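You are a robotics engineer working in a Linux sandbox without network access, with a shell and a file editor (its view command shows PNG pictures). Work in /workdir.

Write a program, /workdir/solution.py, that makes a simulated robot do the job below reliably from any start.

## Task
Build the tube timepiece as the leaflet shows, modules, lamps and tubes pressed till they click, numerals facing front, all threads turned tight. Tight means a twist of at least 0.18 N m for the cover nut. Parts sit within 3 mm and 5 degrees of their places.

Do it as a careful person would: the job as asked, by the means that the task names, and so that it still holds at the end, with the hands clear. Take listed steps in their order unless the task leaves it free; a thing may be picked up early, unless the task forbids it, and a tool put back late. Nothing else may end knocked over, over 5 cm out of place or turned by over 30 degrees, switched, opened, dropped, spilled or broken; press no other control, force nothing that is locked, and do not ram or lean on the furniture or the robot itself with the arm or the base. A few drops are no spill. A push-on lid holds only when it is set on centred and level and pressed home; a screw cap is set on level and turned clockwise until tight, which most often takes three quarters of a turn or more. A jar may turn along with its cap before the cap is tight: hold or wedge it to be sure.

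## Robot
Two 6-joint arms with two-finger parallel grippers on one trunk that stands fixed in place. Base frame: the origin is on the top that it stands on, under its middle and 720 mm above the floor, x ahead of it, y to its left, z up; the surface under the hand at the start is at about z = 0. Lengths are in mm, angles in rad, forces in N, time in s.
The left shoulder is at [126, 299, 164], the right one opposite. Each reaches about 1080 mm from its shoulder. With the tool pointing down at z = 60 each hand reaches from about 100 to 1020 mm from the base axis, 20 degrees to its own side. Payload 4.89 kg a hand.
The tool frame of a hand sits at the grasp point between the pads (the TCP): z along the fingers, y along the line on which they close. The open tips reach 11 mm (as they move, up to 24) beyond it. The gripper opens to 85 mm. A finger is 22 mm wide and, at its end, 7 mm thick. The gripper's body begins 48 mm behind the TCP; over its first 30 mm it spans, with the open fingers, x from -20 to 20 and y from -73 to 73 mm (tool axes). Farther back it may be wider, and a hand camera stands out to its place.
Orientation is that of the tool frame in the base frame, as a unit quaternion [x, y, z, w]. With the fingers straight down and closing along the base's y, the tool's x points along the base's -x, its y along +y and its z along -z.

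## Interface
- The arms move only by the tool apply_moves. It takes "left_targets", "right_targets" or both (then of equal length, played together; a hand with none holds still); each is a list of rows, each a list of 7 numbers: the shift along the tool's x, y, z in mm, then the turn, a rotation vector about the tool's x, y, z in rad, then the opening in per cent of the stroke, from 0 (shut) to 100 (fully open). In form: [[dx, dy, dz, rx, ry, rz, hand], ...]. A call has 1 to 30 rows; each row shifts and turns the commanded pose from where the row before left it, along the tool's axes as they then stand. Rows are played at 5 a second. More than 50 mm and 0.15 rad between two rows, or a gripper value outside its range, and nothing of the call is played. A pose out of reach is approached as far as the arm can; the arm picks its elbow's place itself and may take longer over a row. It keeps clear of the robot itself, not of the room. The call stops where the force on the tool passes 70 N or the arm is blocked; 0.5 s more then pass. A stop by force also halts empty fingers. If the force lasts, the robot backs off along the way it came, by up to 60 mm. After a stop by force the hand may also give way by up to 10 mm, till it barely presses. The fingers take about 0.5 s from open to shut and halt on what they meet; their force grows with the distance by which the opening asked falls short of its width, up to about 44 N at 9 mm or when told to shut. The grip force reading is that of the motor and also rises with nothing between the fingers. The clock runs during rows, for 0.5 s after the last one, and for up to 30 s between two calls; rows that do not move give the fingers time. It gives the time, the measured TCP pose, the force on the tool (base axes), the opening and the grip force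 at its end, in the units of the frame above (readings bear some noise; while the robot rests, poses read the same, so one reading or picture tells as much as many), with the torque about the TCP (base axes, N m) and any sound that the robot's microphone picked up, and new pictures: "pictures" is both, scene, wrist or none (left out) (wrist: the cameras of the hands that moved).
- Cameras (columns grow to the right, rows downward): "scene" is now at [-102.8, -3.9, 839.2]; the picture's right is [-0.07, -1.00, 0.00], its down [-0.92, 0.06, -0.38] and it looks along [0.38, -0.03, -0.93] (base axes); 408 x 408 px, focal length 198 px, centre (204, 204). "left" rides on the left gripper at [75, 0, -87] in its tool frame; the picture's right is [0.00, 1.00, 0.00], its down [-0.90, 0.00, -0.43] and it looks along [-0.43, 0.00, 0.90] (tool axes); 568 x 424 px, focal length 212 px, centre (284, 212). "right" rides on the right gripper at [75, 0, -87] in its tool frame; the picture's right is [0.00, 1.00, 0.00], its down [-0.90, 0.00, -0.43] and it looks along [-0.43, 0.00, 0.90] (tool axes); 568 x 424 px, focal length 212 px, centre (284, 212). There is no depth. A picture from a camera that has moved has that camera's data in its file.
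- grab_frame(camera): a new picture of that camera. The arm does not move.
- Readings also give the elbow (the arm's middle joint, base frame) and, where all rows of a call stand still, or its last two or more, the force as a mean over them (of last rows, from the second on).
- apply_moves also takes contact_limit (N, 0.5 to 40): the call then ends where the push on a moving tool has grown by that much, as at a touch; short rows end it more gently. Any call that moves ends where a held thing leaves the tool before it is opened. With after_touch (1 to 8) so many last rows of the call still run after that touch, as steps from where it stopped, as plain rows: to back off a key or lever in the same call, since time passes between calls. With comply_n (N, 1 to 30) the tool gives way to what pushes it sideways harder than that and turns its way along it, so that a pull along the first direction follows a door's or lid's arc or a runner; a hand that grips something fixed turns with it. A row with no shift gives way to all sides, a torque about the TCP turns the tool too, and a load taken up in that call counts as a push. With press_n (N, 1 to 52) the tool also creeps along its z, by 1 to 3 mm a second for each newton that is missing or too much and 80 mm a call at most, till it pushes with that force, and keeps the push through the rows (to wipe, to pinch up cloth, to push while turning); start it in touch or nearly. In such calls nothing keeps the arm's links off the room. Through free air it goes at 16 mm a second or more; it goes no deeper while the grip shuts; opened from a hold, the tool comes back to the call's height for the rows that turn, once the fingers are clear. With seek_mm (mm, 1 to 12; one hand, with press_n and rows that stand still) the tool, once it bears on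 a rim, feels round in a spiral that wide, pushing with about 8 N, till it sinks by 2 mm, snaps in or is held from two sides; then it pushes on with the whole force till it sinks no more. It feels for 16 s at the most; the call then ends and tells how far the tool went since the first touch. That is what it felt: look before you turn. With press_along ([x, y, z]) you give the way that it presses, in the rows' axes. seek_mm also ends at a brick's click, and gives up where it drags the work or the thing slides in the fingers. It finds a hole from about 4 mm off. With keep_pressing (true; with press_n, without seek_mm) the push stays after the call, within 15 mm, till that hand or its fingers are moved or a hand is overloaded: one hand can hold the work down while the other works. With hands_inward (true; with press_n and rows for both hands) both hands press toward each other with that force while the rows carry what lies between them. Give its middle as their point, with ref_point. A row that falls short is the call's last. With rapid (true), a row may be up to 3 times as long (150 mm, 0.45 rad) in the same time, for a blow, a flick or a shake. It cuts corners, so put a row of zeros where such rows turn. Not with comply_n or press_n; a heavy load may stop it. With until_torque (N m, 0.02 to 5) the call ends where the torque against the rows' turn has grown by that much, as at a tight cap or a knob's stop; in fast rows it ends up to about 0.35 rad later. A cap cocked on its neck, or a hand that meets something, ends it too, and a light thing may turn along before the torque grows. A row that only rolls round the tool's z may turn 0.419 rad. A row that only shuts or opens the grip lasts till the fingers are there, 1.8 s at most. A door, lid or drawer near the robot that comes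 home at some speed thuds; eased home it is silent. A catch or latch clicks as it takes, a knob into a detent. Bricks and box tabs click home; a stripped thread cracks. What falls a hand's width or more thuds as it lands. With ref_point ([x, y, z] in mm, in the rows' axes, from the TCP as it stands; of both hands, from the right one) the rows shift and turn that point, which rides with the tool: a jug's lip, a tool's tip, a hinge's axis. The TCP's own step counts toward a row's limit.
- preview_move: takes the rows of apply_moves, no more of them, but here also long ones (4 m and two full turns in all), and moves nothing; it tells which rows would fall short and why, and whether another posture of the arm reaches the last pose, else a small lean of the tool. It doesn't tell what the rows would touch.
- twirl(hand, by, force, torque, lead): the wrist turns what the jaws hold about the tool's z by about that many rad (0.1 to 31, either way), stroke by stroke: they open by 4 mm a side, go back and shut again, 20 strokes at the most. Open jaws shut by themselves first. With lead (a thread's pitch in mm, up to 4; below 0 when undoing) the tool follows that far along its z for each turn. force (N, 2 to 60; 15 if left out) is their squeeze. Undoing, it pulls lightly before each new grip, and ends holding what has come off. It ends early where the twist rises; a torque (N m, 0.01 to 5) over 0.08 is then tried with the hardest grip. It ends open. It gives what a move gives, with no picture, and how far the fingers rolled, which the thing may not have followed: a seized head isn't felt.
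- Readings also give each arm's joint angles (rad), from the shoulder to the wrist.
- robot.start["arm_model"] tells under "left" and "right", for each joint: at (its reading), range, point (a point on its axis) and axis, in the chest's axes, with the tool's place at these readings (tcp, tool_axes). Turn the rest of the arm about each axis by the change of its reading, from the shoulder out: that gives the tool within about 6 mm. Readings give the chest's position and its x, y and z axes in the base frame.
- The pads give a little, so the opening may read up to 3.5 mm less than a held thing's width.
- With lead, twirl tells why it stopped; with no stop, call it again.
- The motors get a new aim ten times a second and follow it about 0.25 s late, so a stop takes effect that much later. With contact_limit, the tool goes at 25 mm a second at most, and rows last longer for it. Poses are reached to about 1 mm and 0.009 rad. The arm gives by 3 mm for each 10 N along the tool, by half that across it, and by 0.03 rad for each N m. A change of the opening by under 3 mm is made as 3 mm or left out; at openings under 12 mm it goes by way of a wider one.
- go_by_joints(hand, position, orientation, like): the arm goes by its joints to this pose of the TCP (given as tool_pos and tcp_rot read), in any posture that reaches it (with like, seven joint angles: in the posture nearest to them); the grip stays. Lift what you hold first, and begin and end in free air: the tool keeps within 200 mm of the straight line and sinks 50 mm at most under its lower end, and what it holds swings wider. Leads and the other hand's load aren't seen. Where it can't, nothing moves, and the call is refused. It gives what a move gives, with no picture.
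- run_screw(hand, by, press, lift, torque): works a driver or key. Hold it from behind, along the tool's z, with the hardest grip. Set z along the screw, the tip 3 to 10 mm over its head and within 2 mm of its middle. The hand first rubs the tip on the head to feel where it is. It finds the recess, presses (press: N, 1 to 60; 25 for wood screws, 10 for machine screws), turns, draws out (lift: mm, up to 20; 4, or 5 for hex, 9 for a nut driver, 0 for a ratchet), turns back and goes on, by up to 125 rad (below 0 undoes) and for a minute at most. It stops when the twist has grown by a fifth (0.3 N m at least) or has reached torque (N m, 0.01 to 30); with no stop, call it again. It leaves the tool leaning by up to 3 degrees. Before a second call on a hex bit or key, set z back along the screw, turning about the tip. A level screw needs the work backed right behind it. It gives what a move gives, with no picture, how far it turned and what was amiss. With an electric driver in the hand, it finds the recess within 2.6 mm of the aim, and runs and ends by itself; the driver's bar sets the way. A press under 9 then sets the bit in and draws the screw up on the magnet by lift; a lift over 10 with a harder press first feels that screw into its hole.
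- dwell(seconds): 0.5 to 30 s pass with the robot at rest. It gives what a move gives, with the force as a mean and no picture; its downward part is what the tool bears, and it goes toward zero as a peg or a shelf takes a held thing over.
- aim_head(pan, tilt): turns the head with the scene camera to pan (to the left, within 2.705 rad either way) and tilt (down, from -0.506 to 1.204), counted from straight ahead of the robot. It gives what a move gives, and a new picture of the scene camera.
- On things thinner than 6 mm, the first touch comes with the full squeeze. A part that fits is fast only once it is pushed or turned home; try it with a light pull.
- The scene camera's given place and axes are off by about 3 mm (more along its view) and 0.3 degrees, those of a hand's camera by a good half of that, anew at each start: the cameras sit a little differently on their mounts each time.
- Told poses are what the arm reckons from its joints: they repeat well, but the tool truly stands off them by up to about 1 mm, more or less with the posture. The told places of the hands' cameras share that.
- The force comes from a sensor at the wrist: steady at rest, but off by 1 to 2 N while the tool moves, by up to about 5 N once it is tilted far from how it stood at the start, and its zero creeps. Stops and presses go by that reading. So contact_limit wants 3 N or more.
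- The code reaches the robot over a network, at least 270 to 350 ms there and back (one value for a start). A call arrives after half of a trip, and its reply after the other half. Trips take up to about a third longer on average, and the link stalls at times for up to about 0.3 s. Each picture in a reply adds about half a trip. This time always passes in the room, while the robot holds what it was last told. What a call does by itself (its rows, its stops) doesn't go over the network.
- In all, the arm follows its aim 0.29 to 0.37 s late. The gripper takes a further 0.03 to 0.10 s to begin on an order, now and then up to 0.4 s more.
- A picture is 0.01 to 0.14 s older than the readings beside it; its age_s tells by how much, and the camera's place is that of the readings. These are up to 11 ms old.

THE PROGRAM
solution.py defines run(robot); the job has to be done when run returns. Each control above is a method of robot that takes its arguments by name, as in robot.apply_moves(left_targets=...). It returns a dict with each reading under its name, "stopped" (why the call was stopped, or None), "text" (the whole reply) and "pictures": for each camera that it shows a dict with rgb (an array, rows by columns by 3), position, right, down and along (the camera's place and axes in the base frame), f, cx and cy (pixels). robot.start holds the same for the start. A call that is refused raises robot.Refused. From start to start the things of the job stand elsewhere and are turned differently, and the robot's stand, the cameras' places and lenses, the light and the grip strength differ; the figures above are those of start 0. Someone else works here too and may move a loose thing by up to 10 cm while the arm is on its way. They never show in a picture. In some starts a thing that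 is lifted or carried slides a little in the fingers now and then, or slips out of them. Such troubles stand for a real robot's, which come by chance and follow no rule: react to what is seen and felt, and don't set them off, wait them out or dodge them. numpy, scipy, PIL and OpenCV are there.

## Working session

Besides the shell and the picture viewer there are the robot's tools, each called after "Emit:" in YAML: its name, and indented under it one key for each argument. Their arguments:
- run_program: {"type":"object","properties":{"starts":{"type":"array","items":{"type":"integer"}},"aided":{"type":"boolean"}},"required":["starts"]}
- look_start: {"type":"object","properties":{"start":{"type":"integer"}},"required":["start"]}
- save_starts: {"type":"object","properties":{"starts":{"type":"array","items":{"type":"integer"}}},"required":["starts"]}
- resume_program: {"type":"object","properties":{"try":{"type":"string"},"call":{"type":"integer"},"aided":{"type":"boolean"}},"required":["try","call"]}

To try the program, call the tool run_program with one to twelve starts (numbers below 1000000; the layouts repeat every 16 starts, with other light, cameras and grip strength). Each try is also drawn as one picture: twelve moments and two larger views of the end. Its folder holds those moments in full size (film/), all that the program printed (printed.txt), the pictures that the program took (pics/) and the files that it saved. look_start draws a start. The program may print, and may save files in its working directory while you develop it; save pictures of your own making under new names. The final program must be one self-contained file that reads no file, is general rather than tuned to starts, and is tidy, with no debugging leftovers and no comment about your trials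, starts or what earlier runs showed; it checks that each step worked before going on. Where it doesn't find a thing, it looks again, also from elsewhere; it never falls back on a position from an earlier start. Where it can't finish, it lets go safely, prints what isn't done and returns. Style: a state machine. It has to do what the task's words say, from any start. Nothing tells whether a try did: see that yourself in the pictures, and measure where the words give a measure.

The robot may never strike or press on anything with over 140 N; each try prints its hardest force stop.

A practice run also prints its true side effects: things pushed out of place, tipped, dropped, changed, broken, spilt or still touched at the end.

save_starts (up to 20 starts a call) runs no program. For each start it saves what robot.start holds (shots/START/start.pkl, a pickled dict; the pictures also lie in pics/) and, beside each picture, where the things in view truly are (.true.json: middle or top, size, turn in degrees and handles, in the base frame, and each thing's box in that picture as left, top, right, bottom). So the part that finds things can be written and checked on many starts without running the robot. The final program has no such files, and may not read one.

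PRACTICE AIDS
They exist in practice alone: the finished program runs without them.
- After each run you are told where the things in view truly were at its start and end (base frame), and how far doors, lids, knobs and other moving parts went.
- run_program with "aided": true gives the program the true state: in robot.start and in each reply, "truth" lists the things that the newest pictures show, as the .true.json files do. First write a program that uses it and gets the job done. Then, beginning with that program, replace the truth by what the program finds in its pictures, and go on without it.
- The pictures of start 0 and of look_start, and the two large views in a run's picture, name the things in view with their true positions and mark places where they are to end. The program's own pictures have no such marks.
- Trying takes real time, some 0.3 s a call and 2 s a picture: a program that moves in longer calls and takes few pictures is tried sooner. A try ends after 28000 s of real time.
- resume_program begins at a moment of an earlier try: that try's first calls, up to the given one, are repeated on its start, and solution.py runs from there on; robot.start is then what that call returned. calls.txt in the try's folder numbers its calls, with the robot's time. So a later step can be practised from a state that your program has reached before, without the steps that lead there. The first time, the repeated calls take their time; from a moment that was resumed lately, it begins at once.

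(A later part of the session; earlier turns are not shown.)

```bash
cd /workdir && cat src/a_head.py src/b_arm.py src/c_space.py src/d_body.py
```

```text
"""Builds the tube timepiece: modules, spacers, cover, nuts, lamps and tubes, in the leaflet's order.

Lengths are in mm. A pose is a 4 x 4 matrix in the base frame. One arm works at a time while the
other stands upright. Every part is measured with the hand camera before it is taken, measured again
in the hand against the plinth, set in by touch, and checked before the next one is begun.
"""
import itertools
import re
from collections import Counter
from dataclasses import dataclass, field, replace
from functools import cached_property

import cv2
import numpy as np
from scipy import ndimage
from scipy.spatial.transform import Rotation

HANDS = ('right', 'left')
X, Y, Z = np.eye(3)


# ---------------------------------------------------------------- poses

def pose(position=(0, 0, 0), rotation=np.eye(3)):
    result = np.eye(4)
    result[:3, :3], result[:3, 3] = rotation, position
    return result


def turn(axis, degrees):
    return pose(rotation=Rotation.from_rotvec(np.multiply(axis, np.radians(degrees))).as_matrix())


def upright(x, y, z=0.0, yaw=0.0):
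    return pose((x, y, z)) @ turn(Z, yaw)


def shifted(frame, offset):
    return pose(offset) @ frame


def inverse(frame):
    return np.linalg.inv(frame)


def carry(frame, points):
    return np.asarray(points, float) @ frame[:3, :3].T + frame[:3, 3]


def yaw_of(frame):
    return np.degrees(np.arctan2(frame[1, 0] - frame[0, 1], frame[0, 0] + frame[1, 1]))


def lean_of(frame):
    return np.degrees(np.arccos(np.clip(frame[2, 2], -1, 1)))


def wrap(degrees, period=360):
    return (degrees + period / 2) % period - period / 2


def angle_between(a, b):
    return np.degrees(np.arccos(np.clip((np.trace(a[:3, :3].T @ b[:3, :3]) - 1) / 2, -1, 1)))


def distance(a, b):
    return np.linalg.norm(a[:3, 3] - b[:3, 3])


def straight(start, goal, step, degrees=8.0):
    count = max(1, int(np.ceil(distance(start, goal) / step)), int(np.ceil(angle_between(start, goal) / degrees)))
    spin = Rotation.from_matrix(goal[:3, :3] @ start[:3, :3].T).as_rotvec()
    return [pose(start[:3, 3] + s * (goal[:3, 3] - start[:3, 3]),
                 Rotation.from_rotvec(s * spin).as_matrix() @ start[:3, :3]) for s in np.arange(1, count + 1) / count]


DOWN = turn(Y, 180)


# ---------------------------------------------------------------- the arms' geometry

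SHOULDER = np.array([60.0, -420.0, 164.0])
CAMERA = np.array([75.0, 0.0, -87.0])
MIRROR = {'right': np.diag([1.0, 1, 1, 1]), 'left': np.diag([1.0, -1, 1, 1])}
JOINT_LOW = np.array([-2.9, -1.55, 0.25, -1.05, 0.3, -3.0])
JOINT_HIGH = np.array([2.9, 1.85, 2.76, 4.6, 2.84, 3.0])
PARKED = np.array([1.57, 0.0, 0.6, 3.5, 1.57, 0.0])
LINKS = {'foot': (75, 2), 'column': (60, 3), 'shoulder': (60, 3), 'upper': (50, 10), 'elbow': (55, 3),
         'fore': (38, 11), 'wrist1': (40, 4), 'wrist2': (40, 4), 'gripper': (40, 6), 'knuckles': (23, 5),
         'pads': (11, 3), 'camera': (20, 2)}
LINK_OF = np.repeat(np.arange(len(LINKS)), [count for _, count in LINKS.values()])
RADII = np.array([radius for radius, _ in LINKS.values()], float)[LINK_OF]
WIDER = RADII + np.array([0, 0, 6, 12, 18, 0, 0, 0, 0, 0, 0, 0])[LINK_OF]
ALONG = np.concatenate([np.linspace(0, 1, count) for _, count in LINKS.values()])[:, None]
MAY_MEET = np.array([5, 5, 5, 6, 8, 8, 99, 99, 99, 99, 99, 99])[LINK_OF][:, None] <= LINK_OF
MAST = np.vstack([[[0, 0, 0, 45], [0, 0, 40, 45], [-110, 0, 840, 70]],
                  np.linspace([-50, 0, 90, 20], [-130, 0, 800, 20], 24)])


def forward(hand, q):
    """The tool's pose, and spheres that fill the arm, at the six joint angles q."""
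    ahead = np.array([np.cos(q[0]), np.sin(q[0]), 0])
    side = np.array([-ahead[1], ahead[0], 0])
    pitch = q[1] + q[2] - q[3] + np.pi / 2
    upper, fore, wrist, level = (np.sin(a) * ahead + np.cos(a) * Z
                                 for a in (q[1], q[1] + q[2], pitch, pitch + np.pi / 2))
    shoulder = SHOULDER + 138 * side
    elbow = shoulder + 425 * upper - 131 * side
    first = elbow + 392 * fore
    second = first + 127 * side
    third = second + 100 * wrist
    z = level * np.sin(q[4]) + side * np.cos(q[4])
    x = (side * np.sin(q[4]) - level * np.cos(q[4])) * np.sin(q[5]) - wrist * np.cos(q[5])
    y = (side * np.sin(q[4]) - level * np.cos(q[4])) * np.cos(q[5]) + wrist * np.sin(q[5])
    tcp = third + 242 * z
    ends = np.array([
        (SHOULDER - 164 * Z, SHOULDER - 100 * Z), (SHOULDER - 100 * Z, SHOULDER + 20 * Z),
        (shoulder - 100 * side, shoulder + 20 * side), (shoulder, shoulder + 400 * upper),
        (elbow + 20 * side, elbow + 140 * side), (elbow, first), (first - 20 * side, second),
        (second - 20 * wrist, third), (third - 20 * z, tcp - 85 * z),
        (tcp - 50 * (z + y), tcp - 50 * (z - y)), (tcp + 10 * z - 18 * y, tcp + 10 * z + 18 * y),
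        (tcp + 80 * x - 100 * z - 10 * y, tcp + 80 * x - 100 * z + 10 * y)])[LINK_OF]
    mirror = MIRROR[hand]
    spheres = (ends[:, 0] + ALONG * (ends[:, 1] - ends[:, 0])) @ mirror[:3, :3]
    return mirror @ pose(tcp, np.column_stack([x, y, z])) @ mirror, spheres


def joints_for(hand, tool):
    """The joint angles of the elbow-up posture for this tool pose, or None if it is out of range."""
    tool = MIRROR[hand] @ tool @ MIRROR[hand]
    x, z = tool[:3, 0], tool[:3, 2]
    third = tool[:3, 3] - 242 * z - SHOULDER
    radius = np.hypot(third[0], third[1])
    if radius < 150:
        return None
    heading = wrap(np.arctan2(third[1], third[0]) - np.arcsin(134 / radius), 2 * np.pi)
    ahead = np.array([np.cos(heading), np.sin(heading), 0])
    side = np.array([-ahead[1], ahead[0], 0])
    swing = np.arccos(np.clip(z @ side, -1, 1))
    pitch = np.arctan2(z @ ahead, z[2]) - np.pi / 2
    wrist = np.sin(pitch) * ahead + np.cos(pitch) * Z
    level = np.cos(pitch) * ahead - np.sin(pitch) * Z
    first = third - 100 * wrist
    cosine = ((first @ ahead) ** 2 + first[2] ** 2 - 425 ** 2 - 392 ** 2) / (2 * 425 * 392)
    if abs(cosine) > 1:
        return None
    bend = np.arccos(cosine)
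    lift = np.arctan2(first @ ahead, first[2]) - np.arctan2(392 * np.sin(bend), 425 + 392 * cosine)
    roll = np.arctan2(x @ (side * np.sin(swing) - level * np.cos(swing)), -x @ wrist)
    q = np.array([heading, lift, bend, (lift + bend + np.pi / 2 - pitch + 1.3) % (2 * np.pi) - 1.3, swing, roll])
    return q if np.all((q >= JOINT_LOW) & (q <= JOINT_HIGH)) else None


def gaps(a, b):
    return np.sqrt(np.maximum((a * a).sum(1)[:, None] + (b * b).sum(1) - 2 * a @ b.T, 0))


def self_clearance(spheres, others):
    """How much room an arm has beyond what the robot keeps from itself."""
    return min((gaps(spheres, spheres) - WIDER[:, None] - RADII)[MAY_MEET].min() - 30,
               (gaps(spheres, others) - RADII[:, None] - RADII).min() - 35,
               (gaps(spheres, MAST[:, :3]) - WIDER[:, None] - MAST[:, 3]).min() - 26)


def tip_reach(opening):
    """How far the fingertips stand beyond the tool's origin at this opening."""
    return np.sqrt(57.5 ** 2 - (opening / 2 - 5.5) ** 2) - 33


def lattice(*axes):
    return np.stack(np.meshgrid(*axes, indexing='ij'), axis=-1).reshape(-1, len(axes)).astype(float)


FINGER = np.vstack([lattice((-11, -4, 4, 11), (0, 7.5), (0, -7, -14)),
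                    lattice((-11, -4, 4, 11), (0, 7, 14), (-20, -29, -38)),
                    lattice((-19, -10, 0, 10, 19), (0, 10, 20, 31), (-46, -58))])


def finger_points(opening):
    finger = FINGER + (0, opening / 2, tip_reach(opening))
    return np.vstack([finger, finger * (1, -1, 1)])


# ---------------------------------------------------------------- the bench and what stands on it

@dataclass
class Solid:
    """A box or, with a radius, a cylinder. Bores are round holes through it: place along x and radius."""
    frame: np.ndarray
    half: tuple
    radius: float = 0.0
    colour: str = 'any'
    bores: tuple = ()
    edged: bool = True

    def moved(self, frame):
        return replace(self, frame=frame @ self.frame)

    def points(self):
        spans = [np.linspace(-h, h, max(2, int(h / 6) + 2)) for h in self.half]
        points = lattice(*spans)
        if self.radius:
            points[:, :2] *= self.radius / np.maximum(np.hypot(*points[:, :2].T), self.radius)[:, None]
        return carry(self.frame, points)

    def corners(self):
        return carry(self.frame, (DRUM if self.radius else CUBE) * self.half)


CUBE = lattice((1, -1), (1, -1), (1, -1))
DRUM = np.array([(np.cos(angle), np.sin(angle), z) for z in (1, -1) for angle in np.arange(16) * np.pi / 8])


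def block(x, y, length, width, bottom, top, colour='any', **more):
    return Solid(pose((x, y, (bottom + top) / 2)), (length / 2, width / 2, (top - bottom) / 2), 0, colour, **more)


def cylinder(x, y, radius, bottom, top, colour='any', **more):
    return Solid(pose((x, y, (bottom + top) / 2)), (radius, radius, (top - bottom) / 2), radius, colour, **more)


class Clutter:
    """Distances from points to a set of solids."""

    def __init__(self, solids, hollow=False):
        solids = list(solids) or [block(0, 0, 1, 1, -100, -99)]
        frames = np.array([inverse(solid.frame) for solid in solids])
        self.axes, self.offsets = frames[:, :3, :3].transpose(0, 2, 1), frames[:, None, :3, 3]
        self.radii = np.array([solid.radius for solid in solids])[:, None]
        self.half = np.array([solid.half for solid in solids])[:, None]
        self.bores = [(index, *bore) for index, solid in enumerate(solids) for bore in solid.bores] if hollow else []

    def distances(self, points):
        local = points @ self.axes + self.offsets
        beyond = np.abs(local) - self.half
        x, y = beyond[..., 0] + self.radii, beyond[..., 1] + self.radii
        side = np.hypot(np.maximum(x, 0), np.maximum(y, 0)) + np.minimum(np.maximum(x, y), 0) - self.radii
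        for index, place, radius in self.bores:
            side[index] = np.maximum(side[index], radius - np.hypot(local[index, :, 0] - place, local[index, :, 1]))
        z = beyond[..., 2]
        return (np.hypot(np.maximum(side, 0), np.maximum(z, 0)) + np.minimum(np.maximum(side, z), 0)).min(0)


MAT_DEPTH, MAT_LENGTH = 218, 900


@dataclass
class Bench:
    """The bench, told by the far and left edges of the kit's mat. Leaflets stand behind the mat."""
    far: float
    left: float

    def clearance(self, points, radii):
        x, y, z = (points + np.outer(radii, (1, 1, -1))).T
        lean = 5 + 0.5 * np.maximum(points[:, 2] - radii / 4, 0)
        beside_leaflet = np.abs(points[:, 1] - self.left + 520) > 170 - radii
        behind = np.maximum(self.far + np.where(beside_leaflet, np.minimum(lean, 40), lean) - x, z - 275)
        over_neighbour = np.minimum(np.minimum(z - 230, self.far - 50 - x), self.left + 230 - y)
        return min(behind.min(), np.maximum(self.left + 135 - y, over_neighbour).min())

    def holds(self, points, margin=0):
        """Which points lie over the part of the bench that belongs to this kit."""
        x, y = points[..., 0], points[..., 1]
        return ((x > -40 - margin) & (x < self.far + 15 + margin)
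                & (y > self.left - MAT_LENGTH - 130 - margin) & (y < self.left + 120 + margin))

    def on_mat(self, points):
        return ((np.abs(points[..., 0] - self.far + MAT_DEPTH / 2) < MAT_DEPTH / 2)
                & (np.abs(points[..., 1] - self.left + MAT_LENGTH / 2) < MAT_LENGTH / 2))


class Planner:
    """Tells whether a pose is free for one arm and finds ways between poses, keeping off the shunned postures."""
    LOW_LINKS = LINK_OF >= list(LINKS).index('wrist1')
    BULK = LOW_LINKS & (LINK_OF != list(LINKS).index('pads'))

    def __init__(self, hand, other_joints, bench, solids, floor=0.0, shunned=()):
        self.hand, self.bench, self.clutter, self.floor = hand, bench, Clutter(solids), floor
        self.shunned = np.reshape(shunned, (-1, 6))
        self.others = forward(HANDS[hand == 'right'], other_joints)[1]

    def room(self, tool, opening, load=None):
        """The arm's room from the robot itself, and the hand's room from everything else."""
        q = joints_for(self.hand, tool)
        if q is None:
            return -99.0, -99.0
        spheres = forward(self.hand, q)[1]
        own = min(self_clearance(spheres, self.others), *(160 * np.linalg.norm(self.shunned - q, axis=1) - 30),
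                  *(150 * np.minimum(q - JOINT_LOW, JOINT_HIGH - q)))
        if own < -20:
            return own, -99.0
        points = carry(tool, finger_points(opening) if load is None else np.vstack([finger_points(opening), load]))
        radii = np.concatenate([RADII[self.BULK] + 8, np.zeros(len(points))])
        near = np.vstack([spheres[self.BULK], points])
        things = (np.minimum(self.clutter.distances(near), near[:, 2] - self.floor) - radii).min()
        walls = min(self.bench.clearance(spheres, RADII), self.bench.clearance(points, np.zeros(len(points))))
        return own, min(things, walls)

    def sees(self, tool, target):
        """Whether the line from the hand's camera to the target is clear of the robot and of tall things."""
        ray = np.linspace(target, carry(tool, CAMERA), 30)[1:]
        spheres = forward(self.hand, joints_for(self.hand, tool))[1]
        behind = LINK_OF < list(LINKS).index('wrist1')
        robot = np.vstack([np.column_stack([spheres, RADII])[behind], np.column_stack([self.others, RADII]), MAST])
        return (gaps(ray, robot[:, :3]) - robot[:, 3]).min() > 14 and self.clutter.distances(ray[3:]).min() > 4

    def sweep(self, start, goal):
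        """Poses along the straight way through joint space; near the bench at evenly changing height."""
        first, last = joints_for(self.hand, start), joints_for(self.hand, goal)
        count = max(2, int(distance(start, goal) / 46), int(angle_between(start, goal) / 8))
        while True:
            path = [forward(self.hand, q)[0] for q in np.linspace(first, last, count)]
            if max(start[2, 3], goal[2, 3]) < 400:
                for tool, height in zip(path, np.linspace(start[2, 3], goal[2, 3], count)):
                    tool[2, 3] = height
            if all(distance(a, b) < 46 and angle_between(a, b) < 8 for a, b in zip(path, path[1:])):
                return path
            count += 1 + count // 8

    def route(self, start, goal, opening, load=None):
        """A free path of poses from start to goal, as low and as direct as may be, or None."""
        ends = [(end, self.room(end, opening, load)) for end in (start, goal)]

        def free(tool):
            wanted = np.min([np.add(room, -1 + max(distance(tool, end) - 25, 0) / 3) for end, room in ends], axis=0)
            return np.all(np.array(self.room(tool, opening, load)) >= np.clip(wanted, (-15, -20), (12, 14)))

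        def leg(a, b):
            if not (free(a) and free(b)):
                return None
            path = self.sweep(a, b)
            halves = [straight(p, q, 23)[0] for p, q in zip(path, path[1:])]
            if not all(free(tool) for tool in path[::4] + path + halves):
                return None
            jumps = np.diff([joints_for(self.hand, tool) for tool in path], axis=0)
            return [*path[1:], b] if np.abs(jumps).max() < 0.45 else None

        def raised(tool, height):
            return shifted(tool, max(height - tool[2, 3], 0) * Z)

        for height in (0, 110, 135, 160, 200):
            stops = [start, raised(start, height), raised(goal, height), goal]
            legs = [leg(a, b) for a, b in zip(stops, stops[1:]) if not np.allclose(a, b)]
            if all(legs):
                return sum(legs, [])
        return self.explore(start, goal, leg, [raised(end, 170) for end in (start, goal)])

    def escape(self, start, opening, load=None):
        """The shortest straight way from a cramped pose to a free one on which the room never shrinks."""
        if min(self.room(start, opening, load)) < 0:
            for step in sorted(lattice(range(-320, 81, 40), range(-320, 321, 40), (40, 80, 120)), key=np.linalg.norm):
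                if min(self.room(shifted(start, step), opening, load)) > 15:
                    path = straight(start, shifted(start, step), 25)
                    rooms = [min(*self.room(tool, opening, load), 15) for tool in [start, *path]]
                    if np.all(rooms > np.maximum.accumulate(rooms) - 3):
                        return path
        return []

    def explore(self, start, goal, leg, stops):
        """Grows ways from both ends through ever more distant stops until two of them meet."""
        first, last = joints_for(self.hand, start), joints_for(self.hand, goal)
        if first is None or last is None:
            return None
        chance, sides = np.random.default_rng(0), ([[start]], [[goal]])
        for spread in np.linspace(0.2, 1.2, 250):
            q = first + chance.random() * (last - first) + spread * chance.normal(size=6) * (1, .6, .7, .5, .3, .5)
            stop = stops.pop() if stops else forward(self.hand, np.clip(q, JOINT_LOW + 0.1, JOINT_HIGH - 0.1))[0]
            ways = []
            for side in sides:
                near = sorted(side, key=lambda way: 10 * len(way) + distance(way[-1], stop))[:4]
                ways.append(next((way + path for way in near if (path := leg(way[-1], stop))), None))
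                if ways[-1]:
                    side.append(ways[-1])
            if all(ways):
                return ways[0][1:] + ways[1][-2::-1]
        return None


# ---------------------------------------------------------------- moving the robot

class Trouble(Exception):
    """A step did not go as it should; the state machine decides how to go on."""


class Blocked(Trouble):
    """The arm has no way to where it should go; it has not moved."""


def told_pose(reply, hand):
    return pose(reply[hand + '_tool_pos'], Rotation.from_quat(reply[hand + '_tcp_rot']).as_matrix())


def on_grid(tool):
    """The nearest pose that the arm can take: it moves in steps of 1 mm and half a degree."""
    result = pose(np.round(tool[:3, 3]), tool[:3, :3])
    if lean_of(tool @ DOWN) < 0.3:
        result[:3, :3] = (turn(Z, np.round(2 * yaw_of(tool @ DOWN)) / 2) @ DOWN)[:3, :3]
    return result


class Arm:
    """One arm. It keeps track of the pose that it was last told to take."""
    GIVE = 0.35

    def __init__(self, robot, hand):
        self.robot, self.hand, self.reply = robot, hand, robot.start
        self.aim = self.measured
        self.opening = min(self.gap, 85.0)
        self.heard = []

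    @property
    def measured(self):
        return told_pose(self.reply, self.hand)

    @property
    def joints(self):
        return np.delete(self.reply[self.hand + '_joint angles'], 2)

    @property
    def gap(self):
        return self.reply[self.hand + '_finger_gap']

    @property
    def force(self):
        return np.array(self.reply[self.hand + '_ft_force'])

    @property
    def twist(self):
        return self.reply[self.hand + '_torque'][2]

    @property
    def clicked(self):
        """Whether the last that was heard is a part snapping in, and not one popping out."""
        return self.heard[-1:] == ['snap']

    def rows(self, path):
        rows = []
        for start, goal in zip([self.aim, *path], path):
            step = inverse(start) @ goal
            spin = Rotation.from_matrix(step[:3, :3]).as_rotvec()
            rows.append([*step[:3, 3].tolist(), *spin.tolist(), float(min(self.opening / 0.85, 100))])
        return {self.hand + '_targets': rows}

    def play(self, path, **options):
        """Plays the poses as rows. Returns why the arm stopped short, or None."""
        for first in range(0, len(path), 30):
            batch = path[first:first + 30]
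            self.reply = self.robot.apply_moves(**self.rows(batch), **options)
            self.heard += re.findall('snap|pop', ' '.join(re.findall('heard: (.*)', self.reply['text'])))
            stop = self.reply['stopped']
            if stop and 'measured one' in stop:
                self.aim = self.measured
            elif stop:
                self.aim = self.nearest([self.aim, *batch])
            else:
                self.aim = batch[-1]
            if stop:
                return stop
        return None

    def nearest(self, path):
        fine = [tool for a, b in zip(path, path[1:]) for tool in [a, *straight(a, b, 0.25, 0.25)]]
        measured = self.measured
        return min(fine, key=lambda tool: distance(tool, measured) + angle_between(tool, measured))

    def near_aim(self, tolerance):
        return distance(self.aim, self.measured) < tolerance and angle_between(self.aim, self.measured) < tolerance / 2

    def follow(self, path):
        """Goes along a path through free air and makes sure that it got there."""
        stop = self.play(path)
        if not stop and not self.near_aim(3):
            print('      lag',(self.measured-self.aim)[:3,3],angle_between(self.aim,self.measured),len(path))
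            stop = self.rest(2)
        if not stop and not self.near_aim(3) and self.near_aim(15):
            print('      off',(self.measured-self.aim)[:3,3],angle_between(self.aim,self.measured))
            self.settle(self.aim)
        if stop or not self.near_aim(3):
            self.aim = self.measured
            raise Trouble(f'the {self.hand} arm stopped short: {stop or "it was held back"}')

    def line(self, goal, step=40.0):
        self.follow(straight(self.aim, goal, step))

    def rest(self, rows=1, **options):
        return self.play([self.aim] * rows, **options)

    def grip(self, opening):
        self.opening = opening
        self.rest()
        return self.gap

    def feel(self, goal, force=4.0, step=1.5):
        """Moves straight toward the goal until it touches. Returns whether it touched."""
        return bool(self.play(straight(self.aim, goal, step), contact_limit=force))

    def press(self, force, rows=5, **options):
        """Pushes straight down and keeps the push."""
        along = (-self.aim[2, :3]).tolist()
        self.rest(rows, press_n=force, press_along=along, **options)
        drift = self.measured[:3, 3] - self.GIVE * max(self.force[2], 0) * Z - self.aim[:3, 3]
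        self.aim = shifted(self.aim, drift if 'seek_mm' in options else drift * Z)

    def ease(self):
        """Takes the push off without leaving the touch."""
        self.play([shifted(self.aim, (self.measured - self.aim)[2, 3] * Z)] * 2)

    def settle(self, tool):
        """Takes a nearby pose as an absolute aim, which ends any doubt about the pose last told."""
        q = joints_for(self.hand, tool)
        try:
            self.reply = self.robot.go_by_joints(
                hand=self.hand, position=tool[:3, 3].tolist(), like=np.insert(q, 2, 0).tolist(),
                orientation=Rotation.from_matrix(tool[:3, :3]).as_quat().tolist())
            self.aim = self.measured if self.reply['stopped'] else tool
        except self.robot.Refused:
            self.play(straight(self.aim, tool, 40))

    def balks_at(self, path, beyond=()):
        """The first pose of a path, or of the stops beyond it, that the robot finds out of reach; else None."""
        stops = [*path[::-1 - len(path) // (30 - len(beyond))][::-1], *beyond]
        try:
            short = re.search(r'fall short: row (\d+)', self.robot.preview_move(**self.rows(stops))['text'])
        except self.robot.Refused:
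            return None
        return stops[int(short[1]) - 1] if short else None
```

```bash
cd /workdir && cat src/e_see.py src/f_kit.py
```

```text
# ---------------------------------------------------------------- measuring with pictures

@dataclass
class Paint:
    """A colour as bands of hue, saturation and brightness, and the way it differs from its surroundings."""
    hue: tuple = (-999, 999)
    saturation: tuple = (-1, 9)
    brightness: tuple = (-9, 9)
    tint: tuple = (0, 0, 0)


LIGHTER, DARKER = (0.3, 0.5, 0.2), (-0.3, -0.5, -0.2)
PAINTS = {
    'any': Paint(),
    'white': Paint(saturation=(-1, 0.11), brightness=(-0.55, 9), tint=LIGHTER),
    'grey': Paint(saturation=(-1, 0.115), brightness=(-1.25, -0.2)),
    'mica': Paint(saturation=(-1, 0.13), brightness=(-0.9, 9)),
    'metal': Paint(saturation=(-1, 0.13), brightness=(-1.4, 9)),
    'dark': Paint(saturation=(-1, 0.3), brightness=(-9, -1.15)),
    'black': Paint(brightness=(-9, -1.0), tint=DARKER),
    'red': Paint((-16, 25), (0.3, 9), tint=(0.7, -0.7, -0.5)),
    'purple': Paint((48, 88), (0.28, 9), tint=(0.3, -1.1, 0.6)),
    'blue': Paint((104, 142), (0.38, 9), tint=(-0.9, -0.2, 0.8)),
    'green': Paint((-172, -135), (0.35, 9), tint=(-0.9, 0.9, -0.2)),
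    'orange': Paint((-50, -18), (0.26, 9), (-1.1, 9), (0.9, -0.2, -0.8)),
    'brass': Paint((-92, -54), (0.24, 9), tint=(0.7, 0.3, -1.1)),
    'wood': Paint((-70, 15), (0.08, 0.6)),
    'cream': Paint((-100, -55), (0.1, 0.25), (-0.6, 9), (1.0, 0.5, -1.2))}
MAT_TONE, BENCH_TONE = np.array([-0.12, 0.12, -0.3]), np.array([-0.01, -0.01, 0.13])


def tones(image):
    """Red against green, blue against green, and brightness, all as logarithms."""
    red, green, blue = np.moveaxis(np.log(image + 6), -1, 0)
    return np.stack([red - green, blue - green, (red + green + blue) / 3], axis=-1)


def within(values, band, softness):
    return np.clip(np.minimum(values - band[0], band[1] - values) / softness + 0.5, 0, 1)


def camera_pose(picture):
    left, _, right = np.linalg.svd(np.column_stack([picture['right'], picture['down'], picture['along']]))
    return pose(picture['position'], left @ right)


def outline(points, tangents, outward, colour):
    """Edge samples, one to a row: place, direction, the way out, and how the inside differs in colour."""
    return np.hstack(np.broadcast_arrays(points, tangents, outward, np.array(PAINTS[colour].tint, float)))


def moved_edges(edges, frame):
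    return np.hstack([carry(frame, edges[:, :3]), edges[:, 3:6] @ frame[:3, :3].T,
                      edges[:, 6:9] @ frame[:3, :3].T, edges[:, 9:]])


def segment(start, end, outward, colour):
    start, end = np.array(start, float), np.array(end, float)
    length = np.linalg.norm(end - start)
    count = int(length / (1.2 + length / 120))
    shares = (np.arange(count)[:, None] + 1) / (count + 1)
    return outline(start + shares * (end - start), (end - start) / length, outward, colour)


def circle(x, y, z, radius, colour, middle=0.0, span=180.0):
    count = int(np.radians(2 * span) * radius / 1.2)
    angles = np.radians(middle + span * (2 * np.arange(count) + 1 - count) / max(count, 1))
    out = np.column_stack([np.cos(angles), np.sin(angles), 0 * angles])
    return outline((x, y, z) + radius * out, np.cross(Z, out), out, colour)


def silhouette(solid, eye):
    """The edges along which a solid stands out against what is behind it."""
    eye, half, edges = carry(inverse(solid.frame), eye), np.array(solid.half), [np.zeros((0, 12))]
    if solid.radius:
        bearing = np.degrees(np.arctan2(eye[1], eye[0]))
        span = np.degrees(np.arccos(min(solid.radius / (np.hypot(*eye[:2]) + 1e-9), 1)))
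        for z in (half[2], -half[2]):
            arc = (bearing + 180, 180 - span) if eye[2] * np.sign(z) > half[2] else (bearing, span)
            edges.append(circle(0, 0, z, solid.radius, solid.colour, *arc))
        for angle in np.radians([bearing + span, bearing - span] if span else []):
            out = np.array([np.cos(angle), np.sin(angle), 0])
            edges.append(segment(solid.radius * out - half * Z, solid.radius * out + half * Z, out, solid.colour))
    else:
        for (a, b, along), (i, j) in itertools.product([(X, Y, Z), (Y, Z, X), (Z, X, Y)], lattice((1, -1), (1, -1))):
            if (eye @ a * i > half @ a) != (eye @ b * j > half @ b):
                middle, out = half * (i * a + j * b), i * a + j * b
                edges.append(segment(middle - half * along, middle + half * along, out, solid.colour))
    return moved_edges(np.vstack(edges), solid.frame)


def fill(image, pixels, value):
    hull = cv2.convexHull(np.round(16 * np.clip(pixels, -3e4, 3e4)).astype(np.int32))
    cv2.fillConvexPoly(image, hull, value, shift=4)


def hand_solids(gap):
    """The gripper in the tool's frame, a little too large, for telling what it hides."""
    tip, solids = tip_reach(gap), [block(0, 0, 42, 110, -110, -58)]
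    for side in (1, -1):
        for length, width, bottom, top in ((23, 8, tip - 14, tip + 0.5), (23, 15, tip - 39, tip - 10),
                                           (32, 30, -70, tip - 40)):
            solids.append(block(0, side * (gap + width - 0.6) / 2, length, width, bottom, top))
    return solids


def rod(start, end, radius):
    axis = (end - start) / np.linalg.norm(end - start)
    frame = pose((start + end) / 2, Rotation.align_vectors([axis], [Z])[0].as_matrix())
    return Solid(frame, (radius, radius, np.linalg.norm(end - start) / 2 + radius), radius)


def robot_solids(joints, looking=None):
    """The mast and both arms, but for the hand whose camera is looking."""
    solids = [cylinder(0, 0, 48, 0, 60), block(-30, 0, 160, 60, 60, 100), rod(MAST[3, :3], MAST[-6, :3], 32)]
    for hand in HANDS:
        spheres = forward(hand, joints[hand])[1]
        solids.append(cylinder(*spheres[0, :2], 77, 0, 50))
        for link in range(1, list(LINKS).index('gripper') if hand == looking else len(LINKS)):
            solids.append(rod(*spheres[LINK_OF == link][[0, -1]], RADII[LINK_OF == link][0] + 6))
    return solids


class View:
    """A picture with the pose of its camera and the parts of the robot that stand in its way."""

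    def __init__(self, picture, frame, blockers=(), zoom=1.0):
        self.image = cv2.GaussianBlur(picture['rgb'].astype(np.float32), (0, 0), 0.55)
        self.focal, self.centre = zoom * picture['f'], np.array([picture['cx'], picture['cy']]) - 0.5
        self.frame, self.blockers = frame, list(blockers)
        self.clear = ~self.covered(self.blockers)
        self.tones, self.paints = tones(cv2.GaussianBlur(self.image, (0, 0), 0.5)), {}

    @property
    def eye(self):
        return self.frame[:3, 3]

    def pixels(self, in_camera):
        return self.centre + self.focal * in_camera[..., :2] / np.maximum(in_camera[..., 2:], 1e-3)

    def project(self, points):
        return self.pixels(carry(inverse(self.frame), points))

    def ground(self, pixels, height):
        """Where the rays through these pixels meet a level plane."""
        flat = (np.asarray(pixels, float) - self.centre) / self.focal
        rays = np.concatenate([flat, np.ones_like(flat[..., :1])], axis=-1) @ self.frame[:3, :3].T
        return self.eye + rays * (height - self.eye[2]) / np.minimum(rays[..., 2:], -1e-3)

    def inside(self, pixels, margin=3):
        size = np.array(self.image.shape[1::-1]) - 1
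        return np.all((pixels > margin) & (pixels < size - margin), axis=-1)

    def scale(self, point):
        """Pixels to the millimetre at this point."""
        return self.focal / max(carry(inverse(self.frame), point)[2], 20)

    def sample(self, pixels):
        where = np.moveaxis(pixels[..., ::-1], -1, 0)
        return np.stack([ndimage.map_coordinates(self.image[..., channel], where, order=1, mode='nearest')
                         for channel in range(3)], axis=-1)

    def look_up(self, layer, points):
        """The values of a layer over the picture at these points, and zero outside of the picture."""
        where = np.moveaxis(self.project(points)[..., ::-1], -1, 0)
        return ndimage.map_coordinates(layer.astype(np.float32), where, order=1)

    def covered(self, solids, margin=0):
        """The pixels that these solids cover."""
        mask = np.zeros(self.image.shape[:2], np.uint8)
        for solid in solids:
            points = carry(inverse(self.frame), solid.corners())
            if points[:, 2].min() < 5:
                points = carry(inverse(self.frame), solid.points())
            if np.any(points[:, 2] > 5):
                fill(mask, self.pixels(points[points[:, 2] > 5]), 1)
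        return cv2.dilate(mask, np.ones((2 * margin + 1,) * 2, np.uint8)) > 0

    def balance(self, bench, solids):
        """Takes out the cast and brightness of the picture by the bare mat and bench in it."""
        pixels = np.argwhere((self.clear & ~self.covered(solids, 2))[::5, ::5])[:, ::-1] * 5
        points = self.ground(pixels, 0)
        off = self.tones[pixels[:, 1], pixels[:, 0]] - np.where(bench.on_mat(points)[:, None], MAT_TONE, BENCH_TONE)
        bare = bench.holds(points, -25)
        self.tones = self.tones - np.median(off[bare] if bare.sum() > 30 else off, axis=0).astype(np.float32)

    def paint(self, colour):
        """How well each pixel agrees with a colour, from 0 to 1."""
        if colour not in self.paints:
            paint, (red, blue, brightness) = PAINTS[colour], np.moveaxis(self.tones, -1, 0)
            saturation = np.hypot(red, blue)
            self.paints[colour] = np.minimum.reduce([
                within(np.degrees(np.arctan2(blue, red)), paint.hue, 10), within(brightness, paint.brightness, 0.25),
                within(saturation, paint.saturation, 0.01 + 0.25 * saturation), self.clear]).astype(np.float32)
        return self.paints[colour]

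    def shows(self, points, solids=(), margin=0.6):
        """Which points are in the picture with nothing in the way."""
        seen = self.inside(self.project(points))
        clutter, rays = Clutter([*self.blockers, *solids], hollow=True), self.eye - points
        lengths = np.linalg.norm(rays, axis=1)
        travelled = np.full(len(points), 2.5)
        for _ in range(45):
            open_ = np.flatnonzero(seen & (travelled < lengths - 25))
            if not len(open_):
                break
            room = clutter.distances(points[open_] + rays[open_] * (travelled / lengths)[open_, None])
            seen[open_] = room > np.minimum(margin, 0.1 * travelled[open_] - 0.3)
            travelled[open_] += np.maximum(room, 1.2)
        return seen

    def across(self, edges, relative):
        """The edges' pixels and their outward normals in the picture."""
        points = carry(relative, edges[:, :3])
        pixels = self.pixels(points)
        along = self.pixels(points + 0.1 * edges[:, 3:6] @ relative[:3, :3].T) - pixels
        out = self.pixels(points + 0.1 * edges[:, 6:9] @ relative[:3, :3].T) - pixels
        normals = along[:, ::-1] * (1, -1) / (np.linalg.norm(along, axis=1, keepdims=True) + 1e-9)
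        return pixels, normals * np.where((normals * out).sum(1, keepdims=True) < 0, -1, 1)

    def contrast(self, pixels, normals, tints):
        """How strongly the picture steps across each row of edge samples, in the way that its tint asks."""
        inner, outer = self.sample(pixels - 0.6 * normals), self.sample(pixels + 0.6 * normals)
        step = (inner - outer) / ((inner + outer).mean((-1, -2), keepdims=True) / 2 + 25)
        return np.where(np.any(tints != 0, axis=-1), (step * tints).sum(-1), np.sqrt((step ** 2).mean(-1)))

    def match(self, edges, relative, reach):
        """Looks across each edge sample for the step in the picture: its pixel, normal and weight."""
        pixels, normals = self.across(edges, relative)
        offsets = np.arange(-reach - 0.25, reach + 0.3, 0.25)
        response = self.contrast(pixels[:, None] + offsets[:, None] * normals[:, None], normals[:, None],
                                 edges[:, None, 9:])
        middle, before, after = response[:, 1:-1], response[:, :-2], response[:, 2:]
        peaks = np.where((middle >= before) & (middle > after), middle, 0)
        best = np.argmax(np.minimum(peaks, 0.25 + 0.1 * peaks) * np.exp(-0.5 * (offsets[1:-1] / reach) ** 2), axis=1)
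        rows = np.arange(len(edges))
        low, top, high = before[rows, best], middle[rows, best], after[rows, best]
        shift = offsets[best + 1] + np.clip(0.125 * (low - high) / np.minimum(low - 2 * top + high, -1e-6), -0.2, 0.2)
        return pixels + shift[:, None] * normals, normals, np.clip((peaks[rows, best] - 0.025) / 0.08, 0, 1)


def nudge(params):
    """A small motion from three shifts in mm and three turns in degrees."""
    return pose(params[:3], Rotation.from_rotvec(np.radians(params[3:6])).as_matrix())


def register(sights, spreads, reaches=(3.0, 2.0, 1.25)):
    """Fits parameters so that edges fall on the steps in the pictures.

    A sight is a view, its edges and a function from the parameters to the edges' frame as the camera
    has it. Spreads say how far each parameter may be expected to stray from zero. Returns the
    parameters, the share of edges that were found in place and how far each parameter is in doubt.
    """
    spreads = np.array(spreads, float)
    params, free = np.zeros(len(spreads)), np.flatnonzero(spreads)
    prior = np.diag(spreads[free] ** -2.0)
    for reach in reaches:
        matches = [view.match(edges, relative(params), reach) for view, edges, relative in sights]
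        strengths = np.concatenate([strength for _, _, strength in matches])

        def misses(trial):
            return np.concatenate([((view.pixels(carry(relative(trial), edges[:, :3])) - found) * normals).sum(1)
                                   for (view, edges, relative), (found, normals, _) in zip(sights, matches)])

        for tolerance in (reach / 2, reach / 3, reach / 4):
            miss = misses(params)
            slopes = np.column_stack([(misses(params + 0.01 * np.eye(len(params))[i]) - miss) / 0.01 for i in free])
            weights = strengths / (1 + (miss / tolerance) ** 2) / 0.6 ** 2
            normal = slopes.T @ (slopes * weights[:, None]) + prior
            params[free] -= np.linalg.solve(normal, slopes.T @ (weights * miss) + prior @ params[free])
    doubt = np.zeros(len(spreads))
    doubt[free] = np.sqrt(np.diag(np.linalg.inv(normal)))
    return params, float(np.mean((np.abs(misses(params)) < 0.7) & (strengths > 0.25))), doubt


# ---------------------------------------------------------------- the kit

@dataclass
class Pinch:
    """Where the fingers may take a part: a point, the way they close, the width, and how low they may reach.

    One that is not firm serves only to set the part down elsewhere.
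    """
    point: tuple
    azimuth: float
    width: float
    floor: float
    cost: float = 0.0
    firm: bool = True
    elevation: float = 0.0


@dataclass(eq=False)
class Kind:
    """The shape of a thing. Its origin is at the middle of its foot, its front is toward -y.

    It is found by its key colour. Period is the turn after which it looks the same, 0 if it is round.
    Tips are the turns about x at which it can lie, and entry is how far above its seat it meets the socket.
    """
    name: str
    key: str
    solids: list
    holes: tuple = ()
    period: int = 360
    tips: tuple = (0,)
    pinches: tuple = ()
    entry: float = 0.0
    glass: tuple = ()

    def edges(self, eye):
        return np.vstack([silhouette(solid, eye) for solid in self.solids if solid.edged]
                         + [hole for hole in self.holes if eye[2] > hole[0, 2]])

    def at(self, frame):
        return [solid.moved(frame) for solid in self.solids]

    @cached_property
    def corners(self):
        return np.vstack([solid.corners() for solid in (*self.solids, *self.glass)])

    @cached_property
    def points(self):
        return np.vstack([solid.points() for solid in (*self.solids, *self.glass)])

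    @cached_property
    def middle(self):
        return (self.corners.min(0) + self.corners.max(0)) / 2

    @cached_property
    def keynote(self):
        """The middle of the part of it that has the key colour."""
        return next(solid for solid in self.solids if solid.colour == self.key).frame[:3, 3]

    @cached_property
    def radius(self):
        return np.linalg.norm(self.corners - self.middle, axis=1).max()

    def lying(self, tip):
        """Its pose when it lies so on level ground, with its middle over the origin."""
        frame = turn(X, tip) @ pose(-self.middle)
        return shifted(frame, -carry(frame, self.corners)[:, 2].min() * Z)


def module(name, colour, length, plug, components, pinches):
    solids = [block(0, 0, plug, 6, 0, 7, 'black'), block(0, 0, length, 24, 7, 8.6, colour),
              block(2.8 - length / 2, -9.2, 5.6, 5.6, 8.6, 8.65, 'white', edged=False), *components]
    corner = segment((-length / 2, -4, 8.6), (8 - length / 2, -12, 8.6), X + Y, 'white')
    by_ends = Pinch((0, 0, 7.8), 0, length, -99, 30, firm=False)
    return Kind(name, colour, solids, (corner,), tips=(0, 38, -38, 125, -125, 180), pinches=(*pinches, by_ends), entry=7)


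def all_round(width, length, *levels):
    """Pinches of a round part: from every side at some heights, each with its floor, and end to end.

    Only those at the first height are firm.
    """
    return (*[Pinch((0, 0, height), azimuth, width, floor, 10 * index, index == 0)
              for index, (height, floor) in enumerate(levels) for azimuth in range(0, 180, 15)],
            *[Pinch((x, 0, length / 2), -90, length, -99, 150 + abs(x), False, 90) for x in (0, 7, -7)])


BOARD, ROW, BACK, HOLDER_TOP, SUNK = 27.6, -19.0, 24.0, 14.0, 7.0
TUBE_PLACES, LAMP_PLACES, STUD_PLACES = (-88, -62, -13, 13, 62, 88), (-37.5, 37.5), (-120, 120)
MODULE_PLACES = ((-75, 'red', 54.5, 39.4), (0, 'blue', 48.6, 31.4), (70, 'purple', 40.5, 23.4))
COVER_BORES = (*[(x, 11) for x in TUBE_PLACES], *[(x, 6.8) for x in LAMP_PLACES], *[(x, 3.6) for x in STUD_PLACES])

PLINTH = Kind('plinth', 'green', [
    block(0, 0, 272, 90, 0, 26, 'wood', edged=False), block(0, 0, 262, 80, 26, BOARD, 'green'),
    *[block(x, BACK, pad, 28.5, BOARD, BOARD + 0.1, colour) for x, colour, pad, _ in MODULE_PLACES],
    *[block(x, BACK, socket, 11.4, BOARD, 35.6, 'dark') for x, _, _, socket in MODULE_PLACES],
    *[cylinder(x, ROW, 11, BOARD, 36.6, 'white') for x in TUBE_PLACES],
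    *[cylinder(x, ROW, 7, BOARD, 36.2, 'white') for x in LAMP_PLACES],
    *[cylinder(x, ROW, 3, BOARD, 51.6, edged=False) for x in STUD_PLACES]],
    (*[circle(x, ROW, 36.6, 3.9, 'black', 90, 140) for x in TUBE_PLACES],
     *[circle(x, ROW, 36.2, 2.5, 'black') for x in LAMP_PLACES]))
SUPPLY = module('supply module', 'red', 50, 33,
                [block(12, 0, 16, 16, 8.6, 17, 'metal'), cylinder(-8, 2, 5, 8.6, 18.6, 'metal')],
                (Pinch((3.5, 1, 13), 0, 33, 9.6), Pinch((7, 0, 13), 90, 16, 9.6, 35)))
CONTROLLER = module('controller module', 'blue', 44, 25,
                    [block(8, 0, 20, 16, 8.6, 16.5, 'metal'), block(-10, 2, 8, 8, 8.6, 9.6, 'dark')],
                    (Pinch((8, 0, 13.5), 0, 20, 10.4), Pinch((4, 0, 13), 90, 16, 9.6, 15)))
TIMEKEEPER = module('timekeeper module', 'purple', 36, 17, [cylinder(5, 0, 9.6, 8.6, 16.7, 'metal')],
                    tuple(Pinch((5, 0, 13), azimuth, 19.4, 9.6, cost)
                          for azimuth, cost in ((0, 0), (90, 5), (45, 10), (135, 10))))
SPACER = Kind('spacer', 'brass', [cylinder(0, 0, 6.6, 0, 11.4, 'brass')],
              period=0, tips=(0, 90), pinches=all_round(13.4, 11.8, (7, 2), (9.5, -7)), entry=23)
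COVER = Kind('cover', 'dark', [block(0, 0, 262, 38, 0, 4, 'dark', bores=COVER_BORES)],
             tuple(circle(x, 0, z, radius, 'any') for x, radius in COVER_BORES for z in (0, 4)), period=180,
             pinches=tuple(Pinch((x, 0, z), 90, 38, z - 3.5, abs(x) + 9 * (z - 2))
                           for x in (0, 25, -25) for z in (2, 4.3)), entry=12)
NUT = Kind('nut', 'cream', [cylinder(0, 0, 7, 0, 4.5, 'brass'), cylinder(0, 0, 12.6, 4.5, 14.6, 'cream')],
           (circle(0, 0, 14.6, 3.1, 'black'),), period=0, tips=(0, 90, 180), pinches=all_round(25.8, 14.6, (9.5, 2.5), (9.5, -7)),
           entry=8.6)
LAMP = Kind('lamp', 'orange', [cylinder(0, 0, 2, 0, 7, edged=False), cylinder(0, 0, 6, 7, 28.8, 'white'),
                               cylinder(0, 0, 2.7, 28.8, 40.5, 'orange')],
            period=0, tips=(90,), pinches=all_round(12.1, 42.5, (23, 16), (24, 8.5), (24, 6)), entry=7)
TUBE = Kind('tube', 'black', [
    cylinder(0, 0, 3.5, 0, 7, edged=False), cylinder(0, 0, 9.3, 7, 15, 'black'),
    cylinder(0, 0, 6.5, 15, 47.6, 'black', edged=False), cylinder(0, 0, 7.25, 47.6, 48, 'mica')],
    period=0, tips=(90,), pinches=all_round(18, 64, (46, 36.5), (38, 15)), entry=7.2,
    glass=(cylinder(0, 0, 9.1, 15, 64),))
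TUBE_HOLDER = Kind('tube holder', 'grey', [block(0, 0, 190, 88, 0, HOLDER_TOP, 'grey')],
                   tuple(circle(x, y, HOLDER_TOP, radius, 'black') for y in (-26, 26)
                         for x, radius in ((-75, 5.9), (-25, 5.9), (25, 5.9), (75, 3.25))))
MODULE_HOLDER = Kind('module holder', 'grey', [block(0, 0, 215, 36, 0, HOLDER_TOP, 'grey')], period=180)
COVER_REST = Kind('cover rest', 'brass', [block(0, 0, 184, 14, 0, 6, 'brass'),
                                          *[block(x, 0, 14, 50, 0, 12, 'brass') for x in (-85, 85)]], period=180)
SLOTS = {TUBE: lattice((-75, -25, 25), (-26, 26), [SUNK]), LAMP: lattice([75], (-26, 26), [SUNK]),
         SUPPLY: [(73, 0, SUNK)], CONTROLLER: [(3, 0, SUNK)], TIMEKEEPER: [(-75, 0, SUNK)]}
MODULES = (SUPPLY, CONTROLLER, TIMEKEEPER)
TOPS = {PLINTH: BOARD, COVER: 4, TUBE_HOLDER: HOLDER_TOP, MODULE_HOLDER: HOLDER_TOP}
REST_TOP = 12.0

SEATS = [*[(kind, upright(x, BACK, 28.6)) for kind, (x, *_) in zip(MODULES, MODULE_PLACES)],
         *[(SPACER, upright(x, ROW, BOARD)) for x in STUD_PLACES], (COVER, upright(0, ROW, 39.6)),
         *[(NUT, upright(x, ROW, 43.6)) for x in STUD_PLACES], *[(LAMP, upright(x, ROW, 29.4)) for x in LAMP_PLACES],
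         *[(TUBE, upright(x, ROW, 29.7)) for x in TUBE_PLACES]]
KIT = Counter(kind for kind, _ in SEATS)


@dataclass(eq=False)
class Thing:
    kind: Kind
    frame: np.ndarray
    merit: float = 0.0
    seated: bool = False

    @property
    def middle(self):
        return carry(self.frame, self.kind.middle)

    @property
    def bottom(self):
        return carry(self.frame, self.kind.corners)[:, 2].min()


def solids_of(things, glass=False):
    return [solid.moved(thing.frame) for thing in things for solid in (*thing.kind.solids, *thing.kind.glass * glass)]
```

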